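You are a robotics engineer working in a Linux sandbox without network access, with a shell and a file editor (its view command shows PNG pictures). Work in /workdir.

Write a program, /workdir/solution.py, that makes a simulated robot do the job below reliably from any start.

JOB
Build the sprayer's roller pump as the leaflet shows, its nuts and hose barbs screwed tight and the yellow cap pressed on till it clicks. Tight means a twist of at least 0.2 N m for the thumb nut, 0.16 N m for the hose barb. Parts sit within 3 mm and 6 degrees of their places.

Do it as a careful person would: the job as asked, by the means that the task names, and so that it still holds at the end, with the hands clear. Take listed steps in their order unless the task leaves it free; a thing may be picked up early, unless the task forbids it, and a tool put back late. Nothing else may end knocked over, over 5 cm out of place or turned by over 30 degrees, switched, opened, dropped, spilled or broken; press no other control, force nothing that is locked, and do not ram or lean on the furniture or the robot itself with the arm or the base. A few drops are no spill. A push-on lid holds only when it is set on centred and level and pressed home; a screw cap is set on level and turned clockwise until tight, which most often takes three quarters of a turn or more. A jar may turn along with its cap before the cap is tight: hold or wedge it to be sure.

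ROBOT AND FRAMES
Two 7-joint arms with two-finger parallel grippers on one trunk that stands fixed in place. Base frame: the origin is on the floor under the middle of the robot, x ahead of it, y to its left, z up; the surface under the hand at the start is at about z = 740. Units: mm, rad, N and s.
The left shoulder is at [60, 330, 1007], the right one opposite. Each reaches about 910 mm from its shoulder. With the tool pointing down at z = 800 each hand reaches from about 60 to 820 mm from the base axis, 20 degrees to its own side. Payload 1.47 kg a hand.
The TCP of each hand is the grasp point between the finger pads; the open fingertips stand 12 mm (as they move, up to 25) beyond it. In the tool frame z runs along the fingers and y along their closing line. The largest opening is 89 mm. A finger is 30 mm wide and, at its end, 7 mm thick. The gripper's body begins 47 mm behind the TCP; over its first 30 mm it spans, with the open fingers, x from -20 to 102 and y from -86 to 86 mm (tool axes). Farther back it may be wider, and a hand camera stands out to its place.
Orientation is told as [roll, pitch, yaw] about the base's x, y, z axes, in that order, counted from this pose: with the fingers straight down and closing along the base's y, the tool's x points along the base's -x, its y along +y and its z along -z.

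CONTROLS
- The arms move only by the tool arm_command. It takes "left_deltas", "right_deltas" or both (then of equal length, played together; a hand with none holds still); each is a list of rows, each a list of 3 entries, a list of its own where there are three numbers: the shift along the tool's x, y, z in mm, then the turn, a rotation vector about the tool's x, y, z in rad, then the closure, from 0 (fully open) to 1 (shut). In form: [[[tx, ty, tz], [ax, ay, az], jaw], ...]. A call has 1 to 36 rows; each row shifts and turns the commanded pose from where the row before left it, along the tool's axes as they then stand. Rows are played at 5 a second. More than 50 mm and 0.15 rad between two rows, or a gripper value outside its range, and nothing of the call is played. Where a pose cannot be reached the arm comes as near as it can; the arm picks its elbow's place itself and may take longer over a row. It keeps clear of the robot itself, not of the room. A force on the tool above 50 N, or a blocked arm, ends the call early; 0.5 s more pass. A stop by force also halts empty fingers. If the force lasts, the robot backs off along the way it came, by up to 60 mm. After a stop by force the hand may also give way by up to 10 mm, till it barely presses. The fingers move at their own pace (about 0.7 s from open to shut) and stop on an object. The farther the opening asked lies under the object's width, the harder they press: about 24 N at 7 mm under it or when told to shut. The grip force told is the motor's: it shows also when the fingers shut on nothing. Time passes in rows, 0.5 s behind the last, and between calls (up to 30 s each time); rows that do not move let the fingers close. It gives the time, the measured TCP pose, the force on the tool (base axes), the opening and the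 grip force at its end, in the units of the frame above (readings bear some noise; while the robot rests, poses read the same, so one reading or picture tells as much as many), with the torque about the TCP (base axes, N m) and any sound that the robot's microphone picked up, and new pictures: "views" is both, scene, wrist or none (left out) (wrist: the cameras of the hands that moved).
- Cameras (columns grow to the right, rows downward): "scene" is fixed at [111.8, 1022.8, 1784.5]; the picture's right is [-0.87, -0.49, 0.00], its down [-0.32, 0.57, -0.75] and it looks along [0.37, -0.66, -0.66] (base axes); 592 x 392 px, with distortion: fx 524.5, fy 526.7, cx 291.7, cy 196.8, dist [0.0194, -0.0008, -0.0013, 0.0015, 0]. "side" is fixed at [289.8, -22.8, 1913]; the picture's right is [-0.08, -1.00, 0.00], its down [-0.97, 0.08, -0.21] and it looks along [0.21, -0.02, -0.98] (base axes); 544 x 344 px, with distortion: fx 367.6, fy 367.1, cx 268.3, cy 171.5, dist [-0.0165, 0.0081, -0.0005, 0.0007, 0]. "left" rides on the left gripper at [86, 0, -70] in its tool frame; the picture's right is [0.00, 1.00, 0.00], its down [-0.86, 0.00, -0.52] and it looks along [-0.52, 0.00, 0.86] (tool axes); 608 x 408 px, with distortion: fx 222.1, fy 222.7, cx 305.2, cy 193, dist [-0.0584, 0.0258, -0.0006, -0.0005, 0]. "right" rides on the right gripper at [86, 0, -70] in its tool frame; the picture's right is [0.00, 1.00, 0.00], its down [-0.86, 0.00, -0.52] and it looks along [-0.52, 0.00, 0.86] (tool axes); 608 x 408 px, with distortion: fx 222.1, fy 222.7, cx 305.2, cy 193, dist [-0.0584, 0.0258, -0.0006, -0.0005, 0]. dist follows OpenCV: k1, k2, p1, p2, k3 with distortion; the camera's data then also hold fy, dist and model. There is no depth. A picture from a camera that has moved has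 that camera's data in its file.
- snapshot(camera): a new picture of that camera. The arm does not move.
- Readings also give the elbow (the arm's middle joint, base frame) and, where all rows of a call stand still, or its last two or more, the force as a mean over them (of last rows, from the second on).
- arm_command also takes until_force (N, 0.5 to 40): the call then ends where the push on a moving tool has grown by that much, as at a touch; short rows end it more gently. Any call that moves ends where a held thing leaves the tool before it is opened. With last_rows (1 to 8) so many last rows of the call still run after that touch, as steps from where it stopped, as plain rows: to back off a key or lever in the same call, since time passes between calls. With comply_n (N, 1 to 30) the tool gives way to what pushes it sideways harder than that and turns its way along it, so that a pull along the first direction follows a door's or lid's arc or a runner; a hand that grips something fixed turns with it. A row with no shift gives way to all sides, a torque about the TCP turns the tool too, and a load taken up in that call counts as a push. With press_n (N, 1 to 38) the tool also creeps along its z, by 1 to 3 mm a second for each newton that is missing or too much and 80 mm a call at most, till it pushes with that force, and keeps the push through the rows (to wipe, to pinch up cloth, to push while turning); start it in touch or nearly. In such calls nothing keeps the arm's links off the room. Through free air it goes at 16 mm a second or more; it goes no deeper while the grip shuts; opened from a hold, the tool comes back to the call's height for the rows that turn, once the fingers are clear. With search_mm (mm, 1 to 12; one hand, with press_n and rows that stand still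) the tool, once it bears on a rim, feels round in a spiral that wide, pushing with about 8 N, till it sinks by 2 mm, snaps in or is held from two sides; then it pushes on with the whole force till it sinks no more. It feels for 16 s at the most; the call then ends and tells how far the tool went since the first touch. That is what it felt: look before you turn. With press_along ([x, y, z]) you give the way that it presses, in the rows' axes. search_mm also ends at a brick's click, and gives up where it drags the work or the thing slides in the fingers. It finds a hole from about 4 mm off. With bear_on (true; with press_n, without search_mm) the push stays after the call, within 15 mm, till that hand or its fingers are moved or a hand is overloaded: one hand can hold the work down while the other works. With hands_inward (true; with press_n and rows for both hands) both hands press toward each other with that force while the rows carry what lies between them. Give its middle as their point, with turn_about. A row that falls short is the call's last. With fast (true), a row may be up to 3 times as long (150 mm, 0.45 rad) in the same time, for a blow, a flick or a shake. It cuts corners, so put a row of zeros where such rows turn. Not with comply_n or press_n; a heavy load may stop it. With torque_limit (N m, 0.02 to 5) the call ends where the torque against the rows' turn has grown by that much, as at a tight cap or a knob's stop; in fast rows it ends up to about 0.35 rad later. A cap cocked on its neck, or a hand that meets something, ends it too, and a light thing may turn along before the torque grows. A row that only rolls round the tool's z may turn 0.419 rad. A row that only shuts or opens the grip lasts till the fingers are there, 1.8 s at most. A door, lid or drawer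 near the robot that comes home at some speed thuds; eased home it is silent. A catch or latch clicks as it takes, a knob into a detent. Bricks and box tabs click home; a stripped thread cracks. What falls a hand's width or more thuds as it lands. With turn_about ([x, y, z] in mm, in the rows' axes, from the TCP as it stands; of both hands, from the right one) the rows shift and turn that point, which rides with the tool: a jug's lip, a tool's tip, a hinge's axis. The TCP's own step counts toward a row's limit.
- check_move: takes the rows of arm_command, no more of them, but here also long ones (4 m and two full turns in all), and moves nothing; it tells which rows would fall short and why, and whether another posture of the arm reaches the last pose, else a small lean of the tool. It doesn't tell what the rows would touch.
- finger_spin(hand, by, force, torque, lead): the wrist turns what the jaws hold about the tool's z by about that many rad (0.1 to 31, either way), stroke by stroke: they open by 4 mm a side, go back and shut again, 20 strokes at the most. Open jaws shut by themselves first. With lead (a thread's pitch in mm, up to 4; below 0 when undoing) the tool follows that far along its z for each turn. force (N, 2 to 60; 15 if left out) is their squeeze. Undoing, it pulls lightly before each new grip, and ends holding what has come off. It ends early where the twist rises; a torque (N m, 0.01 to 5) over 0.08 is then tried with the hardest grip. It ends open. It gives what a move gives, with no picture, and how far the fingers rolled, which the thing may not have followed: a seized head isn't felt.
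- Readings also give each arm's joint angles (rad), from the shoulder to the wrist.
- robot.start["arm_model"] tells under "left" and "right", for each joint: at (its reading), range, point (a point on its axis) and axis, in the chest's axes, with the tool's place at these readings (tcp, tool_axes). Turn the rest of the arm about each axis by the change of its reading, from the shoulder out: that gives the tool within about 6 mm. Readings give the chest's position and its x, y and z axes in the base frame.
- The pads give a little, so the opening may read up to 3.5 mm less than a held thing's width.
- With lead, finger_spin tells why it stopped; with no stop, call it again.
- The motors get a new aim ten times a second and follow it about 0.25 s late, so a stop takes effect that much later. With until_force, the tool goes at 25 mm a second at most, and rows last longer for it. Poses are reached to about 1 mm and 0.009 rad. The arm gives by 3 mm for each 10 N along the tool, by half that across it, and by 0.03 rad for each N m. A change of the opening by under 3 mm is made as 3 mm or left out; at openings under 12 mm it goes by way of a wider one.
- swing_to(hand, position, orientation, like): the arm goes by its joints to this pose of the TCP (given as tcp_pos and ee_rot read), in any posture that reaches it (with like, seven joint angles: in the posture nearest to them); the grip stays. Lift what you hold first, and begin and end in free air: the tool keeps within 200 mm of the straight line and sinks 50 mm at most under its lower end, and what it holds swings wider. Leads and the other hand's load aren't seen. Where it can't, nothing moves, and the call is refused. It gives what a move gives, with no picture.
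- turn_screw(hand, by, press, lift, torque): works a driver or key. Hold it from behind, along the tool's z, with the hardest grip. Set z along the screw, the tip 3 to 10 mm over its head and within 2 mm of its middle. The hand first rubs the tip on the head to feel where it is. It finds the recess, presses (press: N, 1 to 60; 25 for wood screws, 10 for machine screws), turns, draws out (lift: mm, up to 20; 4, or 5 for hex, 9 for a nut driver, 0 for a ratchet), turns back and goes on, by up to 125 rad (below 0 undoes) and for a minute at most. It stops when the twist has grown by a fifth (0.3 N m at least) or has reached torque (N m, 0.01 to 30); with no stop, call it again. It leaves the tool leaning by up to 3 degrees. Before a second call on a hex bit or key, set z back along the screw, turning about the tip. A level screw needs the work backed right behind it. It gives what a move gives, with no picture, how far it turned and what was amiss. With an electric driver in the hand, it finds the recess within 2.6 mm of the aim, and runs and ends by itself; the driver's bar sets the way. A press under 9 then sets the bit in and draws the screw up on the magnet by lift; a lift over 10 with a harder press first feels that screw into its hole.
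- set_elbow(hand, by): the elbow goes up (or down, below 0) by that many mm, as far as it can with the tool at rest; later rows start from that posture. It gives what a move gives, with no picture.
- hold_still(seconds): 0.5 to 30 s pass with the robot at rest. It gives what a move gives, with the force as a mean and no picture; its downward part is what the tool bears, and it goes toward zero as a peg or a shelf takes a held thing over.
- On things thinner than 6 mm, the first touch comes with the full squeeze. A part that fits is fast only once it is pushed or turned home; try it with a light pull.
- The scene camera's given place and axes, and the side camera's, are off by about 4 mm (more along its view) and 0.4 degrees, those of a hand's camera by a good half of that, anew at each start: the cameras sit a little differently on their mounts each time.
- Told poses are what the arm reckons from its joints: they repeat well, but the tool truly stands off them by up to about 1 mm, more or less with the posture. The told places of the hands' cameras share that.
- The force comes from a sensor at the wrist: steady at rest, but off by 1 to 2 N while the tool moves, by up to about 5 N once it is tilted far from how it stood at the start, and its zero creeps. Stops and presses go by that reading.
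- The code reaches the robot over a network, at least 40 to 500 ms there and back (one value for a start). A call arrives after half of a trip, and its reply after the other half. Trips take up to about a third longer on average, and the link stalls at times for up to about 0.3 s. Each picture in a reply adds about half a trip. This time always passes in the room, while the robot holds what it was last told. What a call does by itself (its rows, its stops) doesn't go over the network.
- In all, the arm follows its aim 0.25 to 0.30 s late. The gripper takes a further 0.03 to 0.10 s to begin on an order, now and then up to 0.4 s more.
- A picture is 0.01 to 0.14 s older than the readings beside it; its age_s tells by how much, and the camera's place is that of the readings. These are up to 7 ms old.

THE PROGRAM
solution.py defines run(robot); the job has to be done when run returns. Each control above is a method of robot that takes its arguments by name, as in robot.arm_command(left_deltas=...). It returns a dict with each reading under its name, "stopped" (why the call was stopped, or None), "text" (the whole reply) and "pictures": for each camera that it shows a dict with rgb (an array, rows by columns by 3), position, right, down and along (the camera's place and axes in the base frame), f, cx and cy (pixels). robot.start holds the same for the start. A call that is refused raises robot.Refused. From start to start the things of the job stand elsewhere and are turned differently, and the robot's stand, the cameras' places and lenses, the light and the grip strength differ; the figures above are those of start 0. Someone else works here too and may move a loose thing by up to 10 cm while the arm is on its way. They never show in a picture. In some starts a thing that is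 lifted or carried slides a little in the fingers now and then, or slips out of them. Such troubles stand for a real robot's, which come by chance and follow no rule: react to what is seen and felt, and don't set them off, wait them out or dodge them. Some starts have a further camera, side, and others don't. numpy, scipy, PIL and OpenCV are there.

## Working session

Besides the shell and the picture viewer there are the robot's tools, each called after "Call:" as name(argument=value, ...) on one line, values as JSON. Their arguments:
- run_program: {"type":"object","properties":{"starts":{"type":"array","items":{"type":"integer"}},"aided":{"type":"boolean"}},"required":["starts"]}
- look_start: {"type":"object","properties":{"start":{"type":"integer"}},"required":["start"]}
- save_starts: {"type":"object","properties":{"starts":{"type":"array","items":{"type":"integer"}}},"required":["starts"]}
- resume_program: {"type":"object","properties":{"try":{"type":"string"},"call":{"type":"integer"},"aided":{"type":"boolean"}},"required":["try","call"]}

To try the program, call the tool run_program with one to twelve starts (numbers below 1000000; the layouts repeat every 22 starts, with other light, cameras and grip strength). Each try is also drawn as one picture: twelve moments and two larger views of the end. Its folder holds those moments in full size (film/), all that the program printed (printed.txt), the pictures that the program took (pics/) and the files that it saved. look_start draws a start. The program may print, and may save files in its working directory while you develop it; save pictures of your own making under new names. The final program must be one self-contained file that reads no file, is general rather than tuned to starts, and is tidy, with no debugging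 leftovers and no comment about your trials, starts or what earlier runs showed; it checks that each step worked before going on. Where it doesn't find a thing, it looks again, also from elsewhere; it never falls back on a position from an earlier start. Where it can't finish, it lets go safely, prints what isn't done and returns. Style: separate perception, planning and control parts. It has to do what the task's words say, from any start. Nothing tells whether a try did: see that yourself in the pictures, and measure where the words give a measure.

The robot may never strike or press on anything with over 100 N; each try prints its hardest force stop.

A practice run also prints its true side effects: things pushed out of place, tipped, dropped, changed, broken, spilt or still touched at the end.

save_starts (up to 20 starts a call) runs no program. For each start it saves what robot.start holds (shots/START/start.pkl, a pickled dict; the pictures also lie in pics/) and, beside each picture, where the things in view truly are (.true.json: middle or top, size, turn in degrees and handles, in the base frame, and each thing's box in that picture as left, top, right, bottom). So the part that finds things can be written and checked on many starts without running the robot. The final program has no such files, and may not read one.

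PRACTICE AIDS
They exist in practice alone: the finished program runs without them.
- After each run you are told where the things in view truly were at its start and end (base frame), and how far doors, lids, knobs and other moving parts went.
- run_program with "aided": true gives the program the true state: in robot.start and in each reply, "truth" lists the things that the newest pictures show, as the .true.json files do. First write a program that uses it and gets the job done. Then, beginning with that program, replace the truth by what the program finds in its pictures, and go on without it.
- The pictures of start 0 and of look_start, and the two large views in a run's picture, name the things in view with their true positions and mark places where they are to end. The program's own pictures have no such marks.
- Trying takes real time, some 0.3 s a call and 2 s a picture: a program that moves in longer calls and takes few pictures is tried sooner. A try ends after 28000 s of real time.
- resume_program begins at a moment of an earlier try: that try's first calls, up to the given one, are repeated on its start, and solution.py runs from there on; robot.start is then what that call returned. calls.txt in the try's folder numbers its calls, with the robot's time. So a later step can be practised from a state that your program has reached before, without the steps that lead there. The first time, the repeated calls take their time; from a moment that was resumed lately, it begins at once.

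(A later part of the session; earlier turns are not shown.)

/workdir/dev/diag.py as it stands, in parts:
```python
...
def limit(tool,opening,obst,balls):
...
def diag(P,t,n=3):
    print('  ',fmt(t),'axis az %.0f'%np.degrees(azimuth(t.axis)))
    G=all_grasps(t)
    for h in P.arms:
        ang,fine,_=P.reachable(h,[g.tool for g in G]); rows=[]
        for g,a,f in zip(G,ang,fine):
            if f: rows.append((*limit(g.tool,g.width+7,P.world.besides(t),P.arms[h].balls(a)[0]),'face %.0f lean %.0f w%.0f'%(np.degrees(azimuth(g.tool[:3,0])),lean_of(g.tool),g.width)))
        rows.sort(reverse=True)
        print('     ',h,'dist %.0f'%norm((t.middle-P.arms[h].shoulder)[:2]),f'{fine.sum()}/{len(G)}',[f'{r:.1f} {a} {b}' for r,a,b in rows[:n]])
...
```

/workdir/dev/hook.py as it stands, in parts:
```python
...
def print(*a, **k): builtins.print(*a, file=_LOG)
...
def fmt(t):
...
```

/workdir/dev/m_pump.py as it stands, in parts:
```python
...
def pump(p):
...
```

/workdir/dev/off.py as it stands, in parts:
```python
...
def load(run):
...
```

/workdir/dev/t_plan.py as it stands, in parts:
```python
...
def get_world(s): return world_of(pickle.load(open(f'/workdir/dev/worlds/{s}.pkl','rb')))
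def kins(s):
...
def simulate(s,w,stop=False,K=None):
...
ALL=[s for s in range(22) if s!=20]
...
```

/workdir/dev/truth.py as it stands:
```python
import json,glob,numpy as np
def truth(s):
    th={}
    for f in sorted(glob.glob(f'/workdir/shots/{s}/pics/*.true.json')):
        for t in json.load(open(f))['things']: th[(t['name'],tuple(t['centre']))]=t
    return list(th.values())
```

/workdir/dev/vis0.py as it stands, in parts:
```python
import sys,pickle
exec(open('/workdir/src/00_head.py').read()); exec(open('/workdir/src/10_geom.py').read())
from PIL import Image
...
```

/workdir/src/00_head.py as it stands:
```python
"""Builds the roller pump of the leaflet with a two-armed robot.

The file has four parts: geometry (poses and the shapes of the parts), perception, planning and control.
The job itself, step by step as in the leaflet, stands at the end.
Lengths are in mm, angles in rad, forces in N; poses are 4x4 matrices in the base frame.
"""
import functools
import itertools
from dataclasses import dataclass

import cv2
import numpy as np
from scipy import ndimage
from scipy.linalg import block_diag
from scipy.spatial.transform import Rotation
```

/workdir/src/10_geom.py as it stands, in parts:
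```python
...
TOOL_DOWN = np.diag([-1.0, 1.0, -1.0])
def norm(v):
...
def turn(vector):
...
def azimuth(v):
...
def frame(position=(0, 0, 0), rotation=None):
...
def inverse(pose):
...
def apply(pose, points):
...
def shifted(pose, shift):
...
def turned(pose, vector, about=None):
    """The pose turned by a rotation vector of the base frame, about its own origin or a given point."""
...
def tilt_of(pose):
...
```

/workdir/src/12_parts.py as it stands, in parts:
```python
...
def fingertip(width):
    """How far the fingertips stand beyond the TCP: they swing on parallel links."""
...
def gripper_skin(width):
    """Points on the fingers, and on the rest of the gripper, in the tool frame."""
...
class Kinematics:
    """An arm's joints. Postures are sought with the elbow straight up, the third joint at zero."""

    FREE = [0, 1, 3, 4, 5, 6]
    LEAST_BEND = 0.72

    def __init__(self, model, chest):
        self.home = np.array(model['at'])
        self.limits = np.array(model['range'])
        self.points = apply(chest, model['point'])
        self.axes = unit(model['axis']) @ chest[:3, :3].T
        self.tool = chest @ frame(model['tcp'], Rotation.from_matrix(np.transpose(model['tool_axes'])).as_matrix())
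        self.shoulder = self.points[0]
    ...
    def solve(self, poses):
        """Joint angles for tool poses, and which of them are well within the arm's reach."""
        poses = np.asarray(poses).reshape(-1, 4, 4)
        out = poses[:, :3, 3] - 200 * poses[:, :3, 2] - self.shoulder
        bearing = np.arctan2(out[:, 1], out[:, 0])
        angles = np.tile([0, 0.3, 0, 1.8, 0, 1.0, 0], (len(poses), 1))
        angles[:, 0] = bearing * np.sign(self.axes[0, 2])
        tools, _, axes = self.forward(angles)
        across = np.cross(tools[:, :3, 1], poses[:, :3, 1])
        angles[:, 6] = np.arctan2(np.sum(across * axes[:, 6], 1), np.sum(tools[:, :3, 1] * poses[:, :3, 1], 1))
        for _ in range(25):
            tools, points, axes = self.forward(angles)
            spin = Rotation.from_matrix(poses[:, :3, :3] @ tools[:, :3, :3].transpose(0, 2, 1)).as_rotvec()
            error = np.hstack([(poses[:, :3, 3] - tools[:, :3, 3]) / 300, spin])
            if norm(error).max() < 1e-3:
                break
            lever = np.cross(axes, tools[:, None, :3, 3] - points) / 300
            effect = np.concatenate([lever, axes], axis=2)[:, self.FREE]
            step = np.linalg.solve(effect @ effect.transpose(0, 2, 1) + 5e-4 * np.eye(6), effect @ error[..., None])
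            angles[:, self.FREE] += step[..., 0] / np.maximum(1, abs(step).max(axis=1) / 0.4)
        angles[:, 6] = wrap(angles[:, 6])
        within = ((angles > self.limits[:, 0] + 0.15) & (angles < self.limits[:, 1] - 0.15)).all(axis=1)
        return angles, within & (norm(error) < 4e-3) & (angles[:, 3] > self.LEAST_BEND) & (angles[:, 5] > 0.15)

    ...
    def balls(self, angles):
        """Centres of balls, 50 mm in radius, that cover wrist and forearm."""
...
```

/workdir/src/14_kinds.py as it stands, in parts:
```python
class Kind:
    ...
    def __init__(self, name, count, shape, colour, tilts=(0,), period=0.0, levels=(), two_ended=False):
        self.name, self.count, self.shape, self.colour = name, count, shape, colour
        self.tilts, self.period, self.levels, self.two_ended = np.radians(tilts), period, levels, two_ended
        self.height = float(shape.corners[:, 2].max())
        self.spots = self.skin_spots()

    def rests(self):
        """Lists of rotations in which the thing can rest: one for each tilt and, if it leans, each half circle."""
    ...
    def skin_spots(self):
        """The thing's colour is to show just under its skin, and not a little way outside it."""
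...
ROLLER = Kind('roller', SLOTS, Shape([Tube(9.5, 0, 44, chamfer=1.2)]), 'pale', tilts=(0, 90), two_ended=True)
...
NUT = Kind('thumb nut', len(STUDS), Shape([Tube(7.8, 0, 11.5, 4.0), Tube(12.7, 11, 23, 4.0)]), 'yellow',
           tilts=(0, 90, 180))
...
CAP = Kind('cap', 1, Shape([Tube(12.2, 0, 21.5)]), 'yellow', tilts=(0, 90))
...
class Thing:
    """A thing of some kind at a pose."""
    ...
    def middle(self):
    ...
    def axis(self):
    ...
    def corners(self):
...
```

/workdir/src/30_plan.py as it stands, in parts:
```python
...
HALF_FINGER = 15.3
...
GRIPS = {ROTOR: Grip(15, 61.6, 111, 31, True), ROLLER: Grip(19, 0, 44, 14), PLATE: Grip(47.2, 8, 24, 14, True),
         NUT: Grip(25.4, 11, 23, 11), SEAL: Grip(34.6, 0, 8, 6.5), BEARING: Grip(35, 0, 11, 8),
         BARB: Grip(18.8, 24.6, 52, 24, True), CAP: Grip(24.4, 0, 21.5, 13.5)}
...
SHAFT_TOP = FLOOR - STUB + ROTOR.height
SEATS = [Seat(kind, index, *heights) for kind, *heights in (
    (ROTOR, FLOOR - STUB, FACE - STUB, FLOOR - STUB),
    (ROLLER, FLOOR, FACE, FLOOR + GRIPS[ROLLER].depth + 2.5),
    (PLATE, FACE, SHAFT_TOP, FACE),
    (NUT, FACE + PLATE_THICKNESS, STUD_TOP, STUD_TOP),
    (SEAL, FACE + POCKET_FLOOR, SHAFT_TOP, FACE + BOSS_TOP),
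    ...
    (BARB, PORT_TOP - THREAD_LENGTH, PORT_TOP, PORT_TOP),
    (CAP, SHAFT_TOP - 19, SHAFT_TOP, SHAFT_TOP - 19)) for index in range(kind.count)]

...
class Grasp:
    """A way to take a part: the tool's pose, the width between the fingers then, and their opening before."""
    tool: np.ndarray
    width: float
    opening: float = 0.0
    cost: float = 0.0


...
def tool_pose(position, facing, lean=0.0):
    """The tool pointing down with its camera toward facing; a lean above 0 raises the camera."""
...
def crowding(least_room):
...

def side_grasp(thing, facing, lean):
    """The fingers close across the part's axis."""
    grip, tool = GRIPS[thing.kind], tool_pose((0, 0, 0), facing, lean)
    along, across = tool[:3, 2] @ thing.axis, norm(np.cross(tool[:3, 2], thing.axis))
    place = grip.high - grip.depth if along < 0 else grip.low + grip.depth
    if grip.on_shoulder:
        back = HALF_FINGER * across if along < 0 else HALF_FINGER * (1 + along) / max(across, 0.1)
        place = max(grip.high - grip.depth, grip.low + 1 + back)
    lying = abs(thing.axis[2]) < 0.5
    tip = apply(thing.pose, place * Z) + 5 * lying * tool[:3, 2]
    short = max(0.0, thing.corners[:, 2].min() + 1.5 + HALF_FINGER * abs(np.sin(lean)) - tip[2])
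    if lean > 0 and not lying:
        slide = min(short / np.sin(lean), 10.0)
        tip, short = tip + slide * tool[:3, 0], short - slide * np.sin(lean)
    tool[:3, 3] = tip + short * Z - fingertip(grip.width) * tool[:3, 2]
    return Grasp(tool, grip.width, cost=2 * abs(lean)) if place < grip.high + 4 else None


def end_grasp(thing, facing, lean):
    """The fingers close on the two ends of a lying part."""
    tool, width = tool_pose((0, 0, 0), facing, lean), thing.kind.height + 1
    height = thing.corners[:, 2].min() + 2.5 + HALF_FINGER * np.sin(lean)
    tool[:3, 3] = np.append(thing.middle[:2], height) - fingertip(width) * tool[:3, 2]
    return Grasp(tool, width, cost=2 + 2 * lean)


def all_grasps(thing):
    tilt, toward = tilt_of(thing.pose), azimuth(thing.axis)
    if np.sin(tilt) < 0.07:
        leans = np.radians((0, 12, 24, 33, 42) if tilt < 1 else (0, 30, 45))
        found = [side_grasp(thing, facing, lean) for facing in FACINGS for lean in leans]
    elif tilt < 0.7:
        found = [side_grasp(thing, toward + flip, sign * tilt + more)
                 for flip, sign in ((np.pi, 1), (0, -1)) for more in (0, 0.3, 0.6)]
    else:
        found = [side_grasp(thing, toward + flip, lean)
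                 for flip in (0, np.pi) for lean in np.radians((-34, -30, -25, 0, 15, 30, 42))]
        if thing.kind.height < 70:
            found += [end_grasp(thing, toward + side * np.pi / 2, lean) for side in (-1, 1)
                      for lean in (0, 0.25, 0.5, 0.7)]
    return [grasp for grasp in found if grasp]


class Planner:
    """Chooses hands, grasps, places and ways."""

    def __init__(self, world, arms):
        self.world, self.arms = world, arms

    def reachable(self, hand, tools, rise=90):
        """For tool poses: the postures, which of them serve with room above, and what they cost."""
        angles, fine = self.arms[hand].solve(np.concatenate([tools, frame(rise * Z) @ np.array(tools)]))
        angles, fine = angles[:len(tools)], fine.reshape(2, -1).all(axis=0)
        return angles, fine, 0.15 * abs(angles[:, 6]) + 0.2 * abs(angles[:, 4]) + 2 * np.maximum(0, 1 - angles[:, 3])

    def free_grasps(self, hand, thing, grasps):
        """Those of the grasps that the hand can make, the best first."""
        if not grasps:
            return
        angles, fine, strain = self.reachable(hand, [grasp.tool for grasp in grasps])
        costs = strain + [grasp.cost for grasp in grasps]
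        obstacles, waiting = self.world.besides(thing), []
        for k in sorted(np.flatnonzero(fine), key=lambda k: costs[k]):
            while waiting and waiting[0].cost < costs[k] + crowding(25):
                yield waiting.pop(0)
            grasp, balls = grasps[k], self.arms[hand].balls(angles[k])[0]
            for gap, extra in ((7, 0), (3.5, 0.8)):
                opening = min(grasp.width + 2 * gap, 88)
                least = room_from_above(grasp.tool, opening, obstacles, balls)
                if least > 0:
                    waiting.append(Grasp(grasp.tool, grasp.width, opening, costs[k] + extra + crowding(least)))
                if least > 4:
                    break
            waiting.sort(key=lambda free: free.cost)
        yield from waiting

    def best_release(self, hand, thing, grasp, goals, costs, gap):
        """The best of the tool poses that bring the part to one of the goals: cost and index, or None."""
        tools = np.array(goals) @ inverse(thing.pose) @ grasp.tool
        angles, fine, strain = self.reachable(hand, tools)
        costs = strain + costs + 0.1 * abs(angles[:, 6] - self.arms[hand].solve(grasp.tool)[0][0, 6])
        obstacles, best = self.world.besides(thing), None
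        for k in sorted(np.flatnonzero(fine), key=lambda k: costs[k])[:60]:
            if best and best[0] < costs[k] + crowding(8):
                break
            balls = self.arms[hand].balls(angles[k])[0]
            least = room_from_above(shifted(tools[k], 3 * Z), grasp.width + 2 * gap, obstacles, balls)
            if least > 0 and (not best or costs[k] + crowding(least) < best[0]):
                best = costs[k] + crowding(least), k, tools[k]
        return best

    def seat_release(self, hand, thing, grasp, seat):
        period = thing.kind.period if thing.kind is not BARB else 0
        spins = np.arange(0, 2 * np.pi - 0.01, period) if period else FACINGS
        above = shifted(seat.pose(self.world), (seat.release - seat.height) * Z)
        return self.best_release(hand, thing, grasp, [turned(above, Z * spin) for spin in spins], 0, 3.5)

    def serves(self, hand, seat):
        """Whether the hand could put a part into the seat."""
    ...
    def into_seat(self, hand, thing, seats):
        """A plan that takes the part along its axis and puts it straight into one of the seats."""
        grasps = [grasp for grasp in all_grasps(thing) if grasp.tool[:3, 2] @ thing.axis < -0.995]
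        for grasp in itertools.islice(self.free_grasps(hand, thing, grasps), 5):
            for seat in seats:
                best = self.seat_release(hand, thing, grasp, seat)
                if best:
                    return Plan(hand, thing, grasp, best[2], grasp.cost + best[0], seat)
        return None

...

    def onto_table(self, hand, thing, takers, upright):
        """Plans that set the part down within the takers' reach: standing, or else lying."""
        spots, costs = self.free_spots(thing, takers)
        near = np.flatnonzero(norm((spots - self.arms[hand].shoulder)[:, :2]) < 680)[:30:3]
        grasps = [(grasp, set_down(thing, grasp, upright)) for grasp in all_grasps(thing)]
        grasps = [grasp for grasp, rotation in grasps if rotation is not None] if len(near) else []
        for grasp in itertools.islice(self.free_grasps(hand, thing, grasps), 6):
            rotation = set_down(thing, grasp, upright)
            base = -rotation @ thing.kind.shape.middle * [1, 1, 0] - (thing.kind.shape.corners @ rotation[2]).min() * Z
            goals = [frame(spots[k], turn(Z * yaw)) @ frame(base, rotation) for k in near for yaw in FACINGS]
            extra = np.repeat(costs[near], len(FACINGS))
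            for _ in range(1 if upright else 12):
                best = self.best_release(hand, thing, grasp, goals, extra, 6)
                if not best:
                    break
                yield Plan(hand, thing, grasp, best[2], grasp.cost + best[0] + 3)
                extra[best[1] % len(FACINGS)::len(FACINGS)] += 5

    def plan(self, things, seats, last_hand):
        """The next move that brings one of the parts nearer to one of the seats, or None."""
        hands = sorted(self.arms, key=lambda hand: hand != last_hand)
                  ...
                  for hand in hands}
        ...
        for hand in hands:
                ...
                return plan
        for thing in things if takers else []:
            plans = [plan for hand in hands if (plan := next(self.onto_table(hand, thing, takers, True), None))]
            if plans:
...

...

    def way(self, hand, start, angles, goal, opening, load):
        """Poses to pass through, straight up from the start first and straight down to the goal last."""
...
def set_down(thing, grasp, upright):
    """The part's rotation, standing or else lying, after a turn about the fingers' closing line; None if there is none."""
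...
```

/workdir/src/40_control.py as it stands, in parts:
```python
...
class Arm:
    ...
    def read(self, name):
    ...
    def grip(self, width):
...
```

```bash
cd /workdir; python - <<'EOF'
p='src/12_parts.py'; s=open(p).read()
s=s.replace("LEAST_BEND = 0.72","LEAST_BEND = 0.6")
s=s.replace("return angles, within & (norm(error) < 4e-3) & (angles[:, 3] > self.LEAST_BEND) & (angles[:, 5] > 0.15)",
"return angles, within & (norm(error) < 4e-3) & (angles[:, 3] > self.LEAST_BEND) & (angles[:, 5] > -0.4)")
open(p,'w').write(s)
p='src/30_plan.py'; s=open(p).read()
a=s.index('def all_grasps'); b=s.index('class Planner')
s=s[:a]+'''def neat_grasps(thing):
    """Grasps that hold a part in a known way."""
    tilt, toward = tilt_of(thing.pose), azimuth(thing.axis)
    if np.sin(tilt) < 0.07:
        leans = np.radians((0, 12, 24, 33, 42) if tilt < 1 else (0, 30, 45))
        found = [side_grasp(thing, facing, lean) for facing in FACINGS for lean in leans]
    elif tilt < 0.7:
        found = [side_grasp(thing, toward + flip, sign * tilt + more)
                 for flip, sign in ((np.pi, 1), (0, -1)) for more in (0, 0.3, 0.6)]
    else:
        found = [side_grasp(thing, toward + flip, lean)
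                 for flip in (0, np.pi) for lean in np.radians((-34, -30, -25, 0, 15, 30, 42))]
    return [grasp for grasp in found if grasp]


def rough_grasp(thing, tool, spot):
    """The fingers close round a spot on a lying part's axis, and the part swivels into line between them."""
    slant = abs(tool[:3, 1] @ thing.axis)
    width = GRIPS[thing.kind].width if slant < 0.7 else thing.kind.height
    tool = frame(apply(thing.pose, spot * Z) + (4 - fingertip(width)) * tool[:3, 2], tool[:3, :3])
    skin = apply(inverse(tool) @ thing.pose, thing.kind.skin)
    between = skin[abs(skin[:, 0]) < HALF_FINGER + 2.5, 1]
    if 0.7 < slant < 0.95 or len(between) < 0.15 * len(skin):
        return None
    tool = tool @ frame(Y * (between.min() + between.max()) / 2)
    span = np.ptp(between)
    low = min(apply(tool, gripper_skin(round(gap))[0])[:, 2].min() for gap in (width, span + 7))
    sunk = max(0.0, thing.corners[:, 2].min() + 1.2 - low)
    off_centre = abs(apply(inverse(tool), thing.middle)[0])
    cost = 2 + 2 * tilt_of(tool @ frame(rotation=TOOL_DOWN)) + 3 * min(slant, 1 - slant) + off_centre / 15
    return Grasp(shifted(tool, sunk * Z), width, span, cost=cost) if sunk < 3 else None


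def awkward_grasps(thing):
    """More grasps, for a part that lies in a narrow place or far off. They only serve to move it."""
    if abs(thing.axis[2]) > 0.5:
        found = [side_grasp(thing, facing, lean, aside) for facing in np.append(FACINGS, FACINGS + np.pi / 24)
                 for lean, aside in [(0, -9), (0, 9), (0.3, -9), (0.3, 9), (0.5, 0), (0.75, 0), (0.88, 0), (1, 0)]
                 if tilt_of(thing.pose) < 0.07]
    else:
        tools = [tool_pose((0, 0, 0), azimuth(thing.axis) + facing, lean) @ frame(rotation=turn(X * roll))
                 for facing in FACINGS for lean in (-0.3, 0, 0.3, 0.55, 0.8, 1) for roll in (-0.33, 0, 0.33)]
        found = [rough_grasp(thing, tool, spot) for tool in tools for spot in np.linspace(-4, thing.kind.height + 4, 5)]
    return [grasp for grasp in found if grasp]


'''+s[b:]
a=s.index('def end_grasp'); b=s.index('def neat_grasps'); s=s[:a]+s[b:]
s=s.replace('def side_grasp(thing, facing, lean):\n    """The fingers close across the part\'s axis."""','def side_grasp(thing, facing, lean, aside=0.0):\n    """The fingers close across the part\'s axis, which lies so far aside from their middle."""')
s=s.replace("    tool[:3, 3] = tip + short * Z - fingertip(grip.width) * tool[:3, 2]\n    return Grasp(tool, grip.width, cost=2 * abs(lean)) if place < grip.high + 4 else None",
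"    tool[:3, 3] = tip + short * Z - fingertip(grip.width) * tool[:3, 2] + aside * tool[:3, 0]\n    return Grasp(tool, grip.width, grip.width, cost=2 * abs(lean) + abs(aside) / 9) if place < grip.high + 4 else None")
s=s.replace('''    """A way to take a part: the tool's pose, the width between the fingers then, and their opening before."""
    tool: np.ndarray
    width: float
''','''    """A way to take a part: the tool's pose, the part's width once held, its span as it lies, the opening for it."""
    tool: np.ndarray
    width: float
    span: float
''')
s=s.replace("opening = min(grasp.width + 2 * gap, 88)","opening = min(grasp.span + 2 * gap, 88)")
s=s.replace("Grasp(grasp.tool, grasp.width, opening, costs[k] + extra + crowding(least))","replace(grasp, opening=opening, cost=costs[k] + extra + crowding(least))")
s=s.replace("def reachable(self, hand, tools, rise=90):","def reachable(self, hand, tools, rise=45):")
s=s.replace("return angles, fine, 0.15 * abs(angles[:, 6]) + 0.2 * abs(angles[:, 4]) + 2 * np.maximum(0, 1 - angles[:, 3])",
"strain = 2 * np.maximum(0, 1 - angles[:, 3]) + 2 * np.maximum(0, 0.3 - angles[:, 5])\n        return angles, fine, strain + 0.15 * abs(angles[:, 6]) + 0.2 * abs(angles[:, 4])")
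s=s.replace("in all_grasps(thing) if grasp.tool[:3, 2] @ thing.axis < -0.995","in neat_grasps(thing) if grasp.tool[:3, 2] @ thing.axis < -0.995")
s=s.replace("def onto_table(self, hand, thing, takers, upright):","def onto_table(self, hand, thing, grasps, takers, upright):")
s=s.replace("""        grasps = [(grasp, set_down(thing, grasp, upright)) for grasp in all_grasps(thing)]
        grasps = [grasp for grasp, rotation in grasps if rotation is not None] if len(near) else []
""","""        grasps = [grasp for grasp in grasps if len(near) and set_down(thing, grasp, upright) is not None]
""")
a=s.index("        for thing in things if takers else []:"); b=s.index("    def way(")
s=s[:a]+'''        for grasps_of, thing in itertools.product((neat_grasps, awkward_grasps), things if takers else []):
            if plan := self.bring_nearer(thing, grasps_of(thing), hands, takers):
                return plan
        return None

    def bring_nearer(self, thing, grasps, hands, takers):
        """A plan that stands the part within the takers' reach, or lays it where it can be stood up."""
        neat = [grasp for grasp in grasps if grasp.span == grasp.width]
        plans = [plan for hand in hands if (plan := next(self.onto_table(hand, thing, neat, takers, True), None))]
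        if plans:
            return min(plans, key=lambda plan: plan.cost)
        for hand in hands:
            for plan in self.onto_table(hand, thing, grasps, hands, False):
                if self.can_stand(thing, plan, takers):
                    return plan
        return None

    def can_stand(self, thing, plan, takers):
        """Whether the part can be stood up from where the plan leaves it."""
        pose = thing.pose
        thing.pose = plan.release @ inverse(plan.grasp.tool) @ pose
        possible = any(next(self.onto_table(hand, thing, neat_grasps(thing), takers, True), None) for hand in self.arms)
        thing.pose = pose
        return possible

'''+s[b:]
open(p,'w').write(s)
p='src/00_head.py'; s=open(p).read(); s=s.replace("import dataclass","import dataclass, replace"); open(p,'w').write(s)
p='src/14_kinds.py'; s=open(p).read()
s=s.replace("        self.spots = self.skin_spots()\n","        self.spots = self.skin_spots()\n        self.skin = np.vstack([np.linspace(*np.split(solid.corners(), 2), 9).reshape(-1, 3) for solid in shape.solids])\n")
open(p,'w').write(s)
EOF
sed -i 's/G=all_grasps(t)/G=neat_grasps(t)+awkward_grasps(t)/; s/g.width+7/g.span+7/' dev/diag.py
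export OMP_NUM_THREADS=1; (python dev/t_plan.py "ALL[0::2]" > /tmp/o1 2>&1 & python dev/t_plan.py "ALL[1::2]" > /tmp/o2 2>&1; wait); cat /tmp/o1 /tmp/o2
```

```text
0 11s(1) 26 roll>12(6.0) rolr>-25(7.1) thur>24(6.5) hosr>15(6.4) hosl>-34(6.9) hosl>(10.7) hosr>-34(9.9)
2 12s(1) 28 rolr>12(6.3) rolr>12(5.8) rolr>12(6.1) rolr>12(6.6) thul>12(6.8) hosl>30(7.5) hosr>-34(6.8) hosr>-30(7.7) capl>12(5.3)
4 9s(1) 24 thul>42(9.6) seal>24(6.7) hosr>-30(7.0) hosr>32(9.2) hosr>-34(8.1)
6 10s(1) 30 rolr>12(6.2) rolr>(5.3) rolr>(5.4) rolr>12(6.4) thur>12(6.1) thur>(5.2) seal>24(6.2) beal>50(8.6) hosl>-34(6.7) hosl>(8.1) hosl>-34(6.8)
8 10s(1) 27 rolr>33(8.1) rolr>12(6.1) thul>12(6.4) thur>24(7.1) beal>33(7.0) hosr>-34(6.9) hosr>15(6.5) hosl>-34(7.6)
10 11s(1) 27 rotl25(2.0) rolr>24(7.0) rolr>24(7.0) rolr>12(6.4) seal>50(8.5) hosr>(5.0) hosr>-34(7.4) hosr>(8.0) hosl>-34(6.7)
12 13s(1) 25 rotl-25(1.8) rolr>12(5.6) rolr>12(5.7) thul>12(5.9) hosr>(5.8) hosr>-34(7.3) hosr>-34(7.3)
14 15s(1) 25 rolr>12(5.4) thur>12(5.4) hosl>15(6.5) hosr>-34(6.9) hosr>-34(7.0) capr>24(7.3)
16 20s(7) 24 rolr>12(5.6) 
   FAIL ['seal(939.2,-530.1,739.9)']
 hosl>(4.9) hosr>-34(6.8) hosl>(11.5) hosl>-34(9.3)
18 16s(4) 26 roll>12(5.7) thur>12(6.0) hosr>(4.9) hosr>-34(10.8) hosr>(12.0) hosl>-34(6.6) capl>42(7.8)
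21 13s(1) 26 rolr>24(6.4) thur>24(6.2) thul>12(5.8) sear>12(5.7) hosr>-34(6.4) hosr>(5.2) hosr>-34(7.2)
1 11s(1) 22 thur>24(6.6) hosr>-30(7.1) hosr>-30(7.6)
3 8s(1) 23 rotl-25(1.6) rolr>42(8.4) rolr>12(6.1) hosl>-34(6.8) hosr>-34(7.0)
5 8s(1) 24 rotl>-7(5.7) rolr>12(5.6) thur>24(6.3) hosr>-30(6.9) hosr>-34(7.5)
7 10s(1) 25 rolr>12(5.9) thur>12(5.4) hosl>(8.6) hosl>-34(7.1) hosr>32(9.6) hosr>-34(6.9)
9 10s(1) 24 roll>12(5.8) roll>12(5.9) beal>12(5.2) hosr>-34(8.8) hosl>-34(7.2)
11 14s(3) 28 rolr>24(7.2) rolr>12(5.5) rolr>12(6.0) thur>12(5.4) beal>33(7.0) hosr>(5.2) hosr>-34(7.0) hosl>(8.5) hosl>-30(6.6)
13 8s(1) 23 thur>12(5.5) hosr>-34(7.5) hosr>32(12.7) hosr>-34(6.7)
15 10s(1) 25 rolr>12(5.6) thur>24(6.3) hosr>17(8.0) hosr>-34(6.9) hosr>17(9.1) hosl>-34(6.5)
17 11s(1) 25 rolr>12(6.2) roll>24(6.9) roll>12(5.8) thul>12(5.9) hosr>-34(7.4) hosl>-34(7.6)
19 9s(1) 24 roll>24(6.8) 
   FAIL ['thumb (765.7,-225.4,740.1)']
 seal>24(6.3) hosr>-34(7.8) hosr>15(6.2) hosl>-34(6.7)
```

```bash
cd /workdir; python - <<'EOF'
import sys; sys.argv=['x']
exec(open('/workdir/dev/diag.py').read())
for s in ALL:
    w=get_world(s); K=kins(s); out=[]
    for st in [x for x in SEATS if x.kind is NUT]:
        p=st.pose(w)[:3,3]; out.append(round(min(norm((p-k.shoulder)[:2]) for k in K.values())))
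    print(s,w.pump.pose[:2,3].round(),K['left'].shoulder.round(),max(out),end=' | ')
print()
P,ths,seats=simulate(19,get_world(19),True); st=seats[0]; print(st.pose(P.world)[:3,3])
for h,K in P.arms.items():
    p=st.pose(P.world)[:3,3]
    for z in (805,826,850,870):
        print(h,z,K.solve(tool_pose([p[0],p[1],z],0)))
EOF
```

```text
0 [600.  -1.] [  60.  330. 1007.] 649 | 1 [600. 100.] [  60.  330. 1007.] 642 | 2 [600. 101.] [  60.  330. 1007.] 640 | 3 [599.  49.] [  60.  330. 1007.] 663 | 4 [650.  -0.] [  60.  330. 1007.] 694 | 5 [600. 100.] [  60.  330. 1007.] 641 | 6 [600. 200.] [  60.  330. 1007.] 606 | 7 [600.   0.] [  60.  330. 1007.] 649 | 8 [600. 200.] [  60.  330. 1007.] 605 | 9 [600. 100.] [  60.  330. 1007.] 641 | 10 [600.   0.] [  60.  330. 1007.] 649 | 11 [601. 101.] [  60.  330. 1007.] 642 | 12 [600. 100.] [  60.  330. 1007.] 641 | 13 [600. 100.] [  60.  330. 1007.] 641 | 14 [600. 100.] [  60.  330. 1007.] 641 | 15 [600.  -0.] [  60.  330. 1007.] 649 | 16 [600. 100.] [  60.  330. 1007.] 641 | 17 [600. 100.] [  60.  330. 1007.] 641 | 18 [600.   1.] [  60.  330. 1007.] 650 | 19 [650.  50.] [  60.  330. 1007.] 708 | 21 [600.  -0.] [  60.  330. 1007.] 649 | 
[690.9    9.03 823.5 ]
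left 805 (array([[ 0.47,  1.08,  0.  ,  0.84, -0.  ,  1.22,  0.47]]), array([ True]))
left 826 (array([[ 0.47,  1.07,  0.  ,  0.81, -0.  ,  1.26,  0.47]]), array([ True]))
left 850 (array([[ 0.47,  1.05,  0.  ,  0.77, -0.  ,  1.32,  0.47]]), array([ True]))
left 870 (array([[ 0.47,  1.05,  0.  ,  0.71, -0.  ,  1.38,  0.47]]), array([ True]))
right 805 (array([[ 0.49,  1.17,  0.  ,  0.69, -0.  ,  1.28,  0.49]]), array([ True]))
right 826 (array([[ 0.49,  1.16,  0.  ,  0.65, -0.  ,  1.34,  0.49]]), array([ True]))
right 850 (array([[ 0.49,  1.16,  0.  ,  0.57, -0.  ,  1.41,  0.49]]), array([False]))
right 870 (array([[ 0.49,  1.22,  0.  ,  0.4 , -0.  ,  1.52,  0.49]]), array([False]))
```

```bash
cd /workdir; python - <<'EOF'
import sys; sys.argv=['x']
exec(open('/workdir/dev/diag.py').read())
P,ths,seats=simulate(19,get_world(19),True); st=seats[0]; w=P.world
print({h:P.serves(h,st) for h in P.arms}); print([fmt(t) for t in w.things if t.kind is not ROLLER])
th=Thing(NUT,shifted(st.pose(w),(st.release-st.height+3)*Z))
for f in FACINGS[::2]:
    g=side_grasp(th,f,0); a,ok,_=P.reachable('left',[g.tool]); print(round(np.degrees(f)),ok,limit(g.tool,g.width+7,w.things,P.arms['left'].balls(a[0])[0]))
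EOF
```

```text
{'left': False, 'right': False}
['pump b(649.8,50.0,740.0 y0.1)', 'rotor(649.8,50.0,752.6 y0.1)', 'end pl(649.8,50.0,815.5 y0.1)', 'thumb (690.8,91.1,823.5)', 'thumb (608.7,90.9,823.5)', 'thumb (608.9,8.9,823.5)', 'leafle(848.0,35.1,740.0 tilt 90)', 'rack(609.6,-210.5,739.6 y-0.0)', 'block(599.8,264.8,739.4 y0.0)', 'clutte(0.0,0.0,740.0)', 'clutte(0.0,0.0,740.0)', 'clutte(0.0,0.0,740.0)', 'clutte(0.0,0.0,740.0)', 'thumb (765.7,-225.4,740.1)', 'cap(754.1,244.2,739.9)', 'bearin(715.2,342.6,739.7)', 'hose b(814.9,-390.3,756.6 tilt 97)', 'seal(844.9,390.2,740.3)', 'hose b(803.7,-124.7,755.9 tilt 97)']
0 [False] (np.float64(15.206137231760092), 'end p/fing')
30 [False] (np.float64(16.029059551882696), 'end p/fing')
60 [False] (np.float64(16.057332584331753), 'end p/fing')
90 [False] (np.float64(15.190173398707724), 'end p/fing')
120 [False] (np.float64(18.665728532627544), 'pump /fing')
150 [False] (np.float64(18.698497639535574), 'pump /fing')
180 [False] (np.float64(15.206137231760092), 'end p/fing')
210 [False] (np.float64(16.02905955188269), 'end p/fing')
240 [False] (np.float64(16.057332584331753), 'end p/fing')
270 [False] (np.float64(15.190173398707724), 'end p/fing')
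300 [False] (np.float64(18.665728532627487), 'pump /fing')
330 [False] (np.float64(18.698497639535574), 'pump /fing')
```

```bash
cd /workdir; python - <<'EOF'
p='src/30_plan.py'; s=open(p).read()
s=s.replace("def reachable(self, hand, tools, rise=45):","def reachable(self, hand, tools, rise):")
s=s.replace("self.reachable(hand, [grasp.tool for grasp in grasps])","self.reachable(hand, [grasp.tool for grasp in grasps], 40)")
s=s.replace("def best_release(self, hand, thing, grasp, goals, costs, gap):","def best_release(self, hand, thing, grasp, goals, costs, gap, rise):")
s=s.replace("angles, fine, strain = self.reachable(hand, tools)","angles, fine, strain = self.reachable(hand, tools, rise)")
s=s.replace("        return self.best_release(hand, thing, grasp, [turned(above, Z * spin) for spin in spins], 0, 3.5)",
"        goals = [turned(above, Z * spin) for spin in spins]\n        return self.best_release(hand, thing, grasp, goals, 0, 3.5, seat.entry - seat.release + 10)")
s=s.replace("goals, extra, 6)","goals, extra, 6, 60)")
s=s.replace("(CAP, SHAFT_TOP - 19, SHAFT_TOP, SHAFT_TOP - 19)","(CAP, SHAFT_TOP - 16, SHAFT_TOP, SHAFT_TOP - 16)")
open(p,'w').write(s)
EOF
sed -i 's/\[g.tool for g in G\])/[g.tool for g in G],40)/' dev/diag.py
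python dev/t_plan.py "[4,19]"; python - <<'EOF'
exec(open('/workdir/dev/off.py').read())
for s in (20,):
    print([(t['name'][:8],t['centre']) for t in truth(s)])
EOF
head -12 runs/016_start20/log.txt | cut -c1-200
```

```text
4 10s(1) 24 thul>42(9.6) seal>24(6.7) hosr>-30(7.0) hosr>32(9.2) hosr>-34(8.1)
19 9s(1) 25 roll>24(6.8) thur>12(5.9) seal>24(6.3) hosr>-34(7.8) hosr>15(6.2) hosl>-34(6.7)
[('slotted ', [457.0, 214.0, 795.0]), ('pump rol', [782.0, -43.0, 762.0]), ('pump rol', [816.0, -122.0, 762.0]), ('pump rol', [502.0, -220.0, 762.0]), ('pump rol', [445.0, -197.0, 762.0]), ('pump rol', [772.0, -146.0, 762.0]), ('pump rol', [411.0, 76.0, 762.0]), ('pump rol', [496.0, 56.0, 762.0]), ('pump rol', [724.0, -69.0, 762.0]), ('end plat', [423.0, 604.0, 752.0]), ('shaft se', [840.0, 534.0, 744.0]), ('pump bea', [677.0, 593.0, 745.0]), ('thumb nu', [691.0, 217.0, 751.0]), ('thumb nu', [642.0, -177.0, 751.0]), ('thumb nu', [745.0, 246.0, 751.0]), ('thumb nu', [651.0, 3.0, 751.0])]
1 l swing   t3 [ 330.2  479.8 1020.1] F [-0.1 -0.1 -0.1] w 88.8  
2 r swing   t8 [386.  103.1 960. ] F [ 0.2  0.1 -0.1] w 88.8  
4 r swing   t11 [ 386.1 -176.3  960.1] F [ 0.3  0.2 -0.3] w 88.8  
6 r swing   t13 [ 555.5 -176.9  960.2] F [ 0.   0.  -0.2] w 88.8  
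8 r swing   t15 [ 715.5 -146.6  959.4] F [ 0.3 -0.1 -0.3] w 88.8  
10 r swing   t17 [690.1  95.7 960. ] F [0.  0.3 0. ] w 88.8  
12 r swing   t20 [555.9  73.6 960.5] F [ 0.1  0.3 -0.2] w 88.8  
14 REFUSED swing_to was refused: it found no way there; nothing moved {'hand': 'right', 'position': [606.0555038618411, 203.01839468102517, 895.2184143969882], 'orientation': [0.0, 0.0, 1.558692401747
Traceback (most recent call last):
  File "solution.py", line 1687, in run
    b.survey(); print([fmt(t) for t in b.world.things]); save(b)
    ~~~~~~~~^^
```

View /workdir/shots/20/pics/000_scene.png

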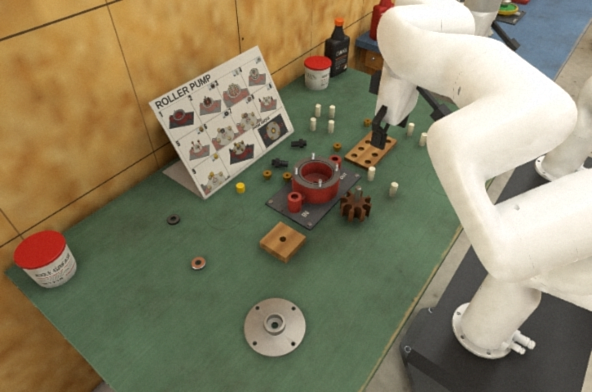

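```bash
cd /workdir; ls runs | tail -22 | head -9; grep -n "" runs/014_start14/log.txt | sed -n '1,200p' | cut -c1-190 | sed -n '22,75p'; tail -32 runs/015_start14/log.txt | cut -c1-220
```

```text
007_start14
008_start14
009_start14
010_start14
011_start14
012_start14
013_start14
014_start14
015_start14
22:615 r arm_c 13 {'until_force': 3} t940 [ 398.4 -186.3  789. ] F [-0.1  0.3  0.7] w 19.6 {'stopped': 'stopped in row 12 (right hand): touch'} 
23:   # down hose barb(388.8,-206.8,740.6 y5.5) 4.17
24:616 r arm_c 1  t941 [ 398.4 -186.3  789. ] F [-0.1  0.4  0.4] w 30.4  
25:617 r arm_c 5  t943 [ 398.8 -186.1  839.6] F [0.  0.8 0.3] w 30.4  
26:== state 617 next hose barb
27:618 r arm_c 3  t944 [ 399.  -186.1  884.2] F [-0.2  0.7  0. ] w 30.4  
28:619 r swing   t948 [ 389.6 -204.8  884.5] F [-0.4  0.9  0. ] w 30.4  
29:620 r arm_c 1  t949 [ 389.6 -204.7  884.6] F [-0.5  0.3  0.3] w 33.6  
30:   # A hose barb(388.5,-208.7,740.0 y5.5) True 0.72
31:622 r arm_c 4  t951 [ 388.4 -209.4  827.2] F [0.3 0.3 0.2] w 33.6  
32:623 r arm_c 8 {'until_force': 4.0} t953 [ 388.3 -209.3  793.4] F [0.3 0.7 0.1] w 33.6  
33:624 r arm_c 1  t954 [ 388.3 -209.3  793.5] F [0.2 0.3 0.4] w 19.2  
34:   # C held mid [ 0.38  0.   27.52] seen- [-0.21 -0.06  0.01] [ 0.02 -0.03 -0.14] 0.51
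35:626 r arm_c 4  t956 [ 388.4 -209.3  823.5] F [0.1 0.2 0.1] w 19.2  
36:627 r swing   t958 [599.    0.  894.5] F [0.  0.3 0. ] w 19.2  
37:   # D held mid [ 0.38  0.   27.52] seen- [-0.25 -0.01  0.01] [ 0.03 -0.05  0.05] 0.61
38:   # pump pump body(599.5,99.1,739.4 y-0.1) 0.63
39:629 r arm_c 3  t960 [598.6  -1.  857.4] F [0.1 0.6 0.1] w 19.2  
40:   # E held mid [ 0.38  0.   27.52] seen- [-0.21  0.01  0.  ] [ 0.01 -0.01  0.01] 0.53
41:   # pump pump body(600.0,99.2,739.7 y-0.1) 0.54
42:631 r arm_c 2  t961 [600.   -0.5 851.8] F [-0.1  0.7 -0.1] w 19.2  
43:632 r arm_c 5 {'press_n': 8, 'comply_n': 1.5} t963 [599.7  -1.  843.8] F [-3.7 -1.8  7.6] w 19.2  
44:   # in hose barb(599.9,-0.9,790.3 y15.0) -5.56
45:   # G held mid [ 0.17  0.01 27.52] seen- [ 0.09 -0.01  0.02] [0.01 0.01 0.08] 0.50
46:634 r arm_c 7 {'torque_limit': 0.1} t966 [599.9  -0.7 843.2] F [-0.8 -0.2  7.5] w 19.2  
47:      turned 2.4 to go 5.2 twist 0.04
48:635 r arm_c 1  t967 [599.8  -0.7 843.2] F [0.3 0.8 0.5] w 26.0  
49:636 r arm_c 13  t970 [599.9  -1.1 838.7] F [0.3 1.  0.3] w 26.0  
50:637 r arm_c 2  t971 [599.3  -0.5 842.5] F [0.4 1.  0.3] w 26.0  
51:639 r arm_c 1  t973 [599.5  -0.7 842.7] F [0.2 0.9 0.5] w 19.2  
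52:640 r arm_c 13 {'torque_limit': 0.1} t976 [599.5  -1.2 841.3] F [ 0.3 -1.3  0.4] w 19.2  
53:      turned 7.1 to go 3.9 twist 0.03
54:641 r arm_c 1  t978 [599.2  -0.5 841.5] F [0.  0.5 0.5] w 26.0  
55:642 r arm_c 13  t981 [599.4  -0.3 841.2] F [-0.1  0.5  0.2] w 26.0  
56:643 r arm_c 2  t982 [599.5  -0.1 841.2] F [-0.1  0.5  0.4] w 26.0  
57:645 r arm_c 1  t983 [599.7  -0.7 841.2] F [-0.1  1.   0.6] w 19.6  
58:646 r arm_c 13 {'torque_limit': 0.1} t987 [599.7  -1.  839.8] F [-0.2  0.6  0.3] w 19.6  
59:      turned 11.8 to go 2.6 twist 0.01
60:647 r arm_c 1  t988 [599.8  -1.  839.9] F [0.  0.7 0.2] w 25.6  
61:648 r arm_c 13  t992 [599.5  -0.8 840. ] F [0.  0.6 0.3] w 25.3  
62:649 r arm_c 2  t993 [599.5  -0.9 840.1] F [0.1 0.7 0.3] w 25.3  
63:651 r arm_c 1  t994 [599.8  -0.8 841.3] F [0.5 1.1 0.5] w 19.2  
64:652 r arm_c 13 {'torque_limit': 0.1} t998 [599.8  -1.1 839.7] F [-0.7  0.   3.7] w 19.2  
65:      turned 16.5 to go 1.2 twist 0.04
66:653 r arm_c 1  t1000 [599.5  -0.9 838.9] F [0.1 0.7 0.1] w 26.0  
67:654 r arm_c 13  t1003 [599.8  -0.9 840.2] F [-0.2  0.5  0.3] w 26.0  
68:655 r arm_c 2  t1004 [599.8  -0.9 840. ] F [-0.2  0.4  0.2] w 26.0  
69:657 r arm_c 1  t1006 [599.7  -0.8 839.9] F [-0.2  0.7  0.4] w 19.2  
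70:658 r arm_c 13 {'torque_limit': 0.1} t1007 [599.9  -0.9 839.3] F [0.3 1.5 0.8] w 19.2 {'stopped': 'stopped in row 4 (right hand): the torque grew by the amount asked'} 
71:      turned 17.2 to go 1.0 twist -0.18
72:      twist -0.18 zero -0.00 -1.581
73:659 r arm_c 1  t1008 [599.8  -0.8 839.3] F [0.4 0.8 0.3] w 18.8  
74:      twist 0.21 zero -0.00 -1.539
75:660 r arm_c 1  t1009 [599.6  -0.6 839.3] F [0.2 0.4 0.2] w 19.2  
758 l arm_c 3  t1173 [425.4  77.5 796.8] F [ 0.6  0.3 -0.1] w 38.0  
759 l arm_c 6 {'until_force': 4.0} t1174 [425.1  77.3 773.2] F [ 0.5  0.3 -0.2] w 38.0  
760 l arm_c 1  t1176 [425.1  77.3 773.4] F [ 0.5  0.2 -0.2] w 23.6  
   # C held mid [ 0.28  0.   22.74] seen- [1.1  0.01 0.05] [ 0.01 -0.01 -0.  ] 0.17
762 l arm_c 5  t1178 [425.1  77.3 803.7] F [ 0.6  0.3 -0.4] w 23.6  
763 l arm_c 4  t1180 [424.6  77.5 858.6] F [ 0.5  0.3 -0.3] w 23.6  
764 l swing   t1182 [599.1 100.  941.3] F [ 0.4  0.4 -0.6] w 23.6  
   # D held mid [ 0.28  0.   22.74] seen- [-0.93 -0.04 -0.03] [0. 0. 0.] 0.36
   # pump pump body(600.4,100.1,738.9 y-0.1) 0.72
766 l arm_c 3  t1183 [600.3 100.7 903.6] F [ 0.4  0.3 -0.4] w 23.6  
   # E held mid [ 0.28  0.   22.74] seen- [-0.94  0.02 -0.02] [-0.   -0.01 -0.  ] 0.47
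   # pump pump body(600.3,100.0,739.6 y-0.1) 0.67
768 l arm_c 2  t1185 [600.6 100.  899.8] F [ 0.6  0.4 -0.1] w 23.6  
769 l arm_c 11 {'press_n': 8, 'comply_n': 1.5} t1188 [600.6  99.4 881.9] F [-0.6  0.7  6.2] w 23.6  
   # in cap(600.2,99.6,848.4) 4.23
   # G held mid [-0.66  0.02 22.72] seen- [-0.52 -0.02 -0.01] [ 0. -0. -0.] 0.53
771 l arm_c 5 {'press_n': 14, 'comply_n': 1.5} t1189 [600.7  99.3 880.7] F [-1.2  1.1 12.9] w 23.2  
773 l arm_c 5 {'press_n': 20, 'comply_n': 1.5} t1191 [600.5  99.4 879.4] F [-1.   1.2 17.4] w 23.2 {'heard': 'snap'} 
775 l arm_c 5 {'press_n': 28, 'comply_n': 1.5} t1193 [600.3  99.4 866.6] F [-3.2  1.3 23.9] w 23.2  
777 l arm_c 5 {'press_n': 36, 'comply_n': 1.5} t1195 [600.1  99.4 866.6] F [ 1.1  0.4 33.4] w 23.2  
779 l arm_c 1  t1197 [599.8  99.7 866.8] F [0.5 0.2 0. ] w 31.2  
780 l arm_c 6  t1199 [593.2 103.  911.4] F [ 0.5  0.4 -0.4] w 31.2  
SETBACK the left arm did not get there: it fell short
== state 780 next cap
Traceback (most recent call last):
  File "solution.py", line 1712, in run
    try: b.advance()
         ~~~~~~~~~^^
  File "solution.py", line 1617, in advance
    raise RuntimeError('no plan')
RuntimeError: no plan
```

```bash
cd /workdir; ls runs/015_start14 runs/015_start14/film | head -60 | tr '\n' ' '; python -c "
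import json,glob
for f in glob.glob('shots/14/pics/000_scene.true.json'):
    d=json.load(open(f)); print(d.keys()); print(d['things'][0]); print({k:v for k,v in d.items() if k!='things'})
"; grep -h -o "grasp_force[^,]*" runs/0*/log.txt | sort | uniq -c | head
```

```text
runs/015_start14: calls.txt film film.png log.txt pics printed.txt shot667.pkl shot671.pkl shot674.pkl shot681.pkl shot685.pkl shot690.pkl shot697.pkl shot701.pkl shot705.pkl shot707.pkl shot710.pkl shot737.pkl shot741.pkl shot745.pkl shot750.pkl shot757.pkl shot761.pkl shot765.pkl shot767.pkl shot770.pkl shot772.pkl shot774.pkl shot776.pkl shot778.pkl solution.py state677.pkl state693.pkl state737.pkl state753.pkl state780.pkl  runs/015_start14/film: 00_906s.png 01_954s.png 02_954s.png 03_1006s.png 04_1006s.png 05_1060s.png 06_1060s.png 07_1116s.png 08_1116s.png 09_1176s.png 10_1176s.png 11_1199s.png dict_keys(['time_s', 'things'])
{'name': 'slotted rotor', 'centre': [673.0, 306.0, 795.0], 'size': [81.0, 81.0, 111.0], 'yaw': 170.0, 'tilt': 0, 'foot_top_z': [740.0, 851.0], 'box': [225, 224, 259, 262]}
{'time_s': 0.0}
      2 grasp_force: 0.0
      3 grasp_force: 0.1
      1 grasp_force: 23.8
      1 grasp_force: 25.0
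```

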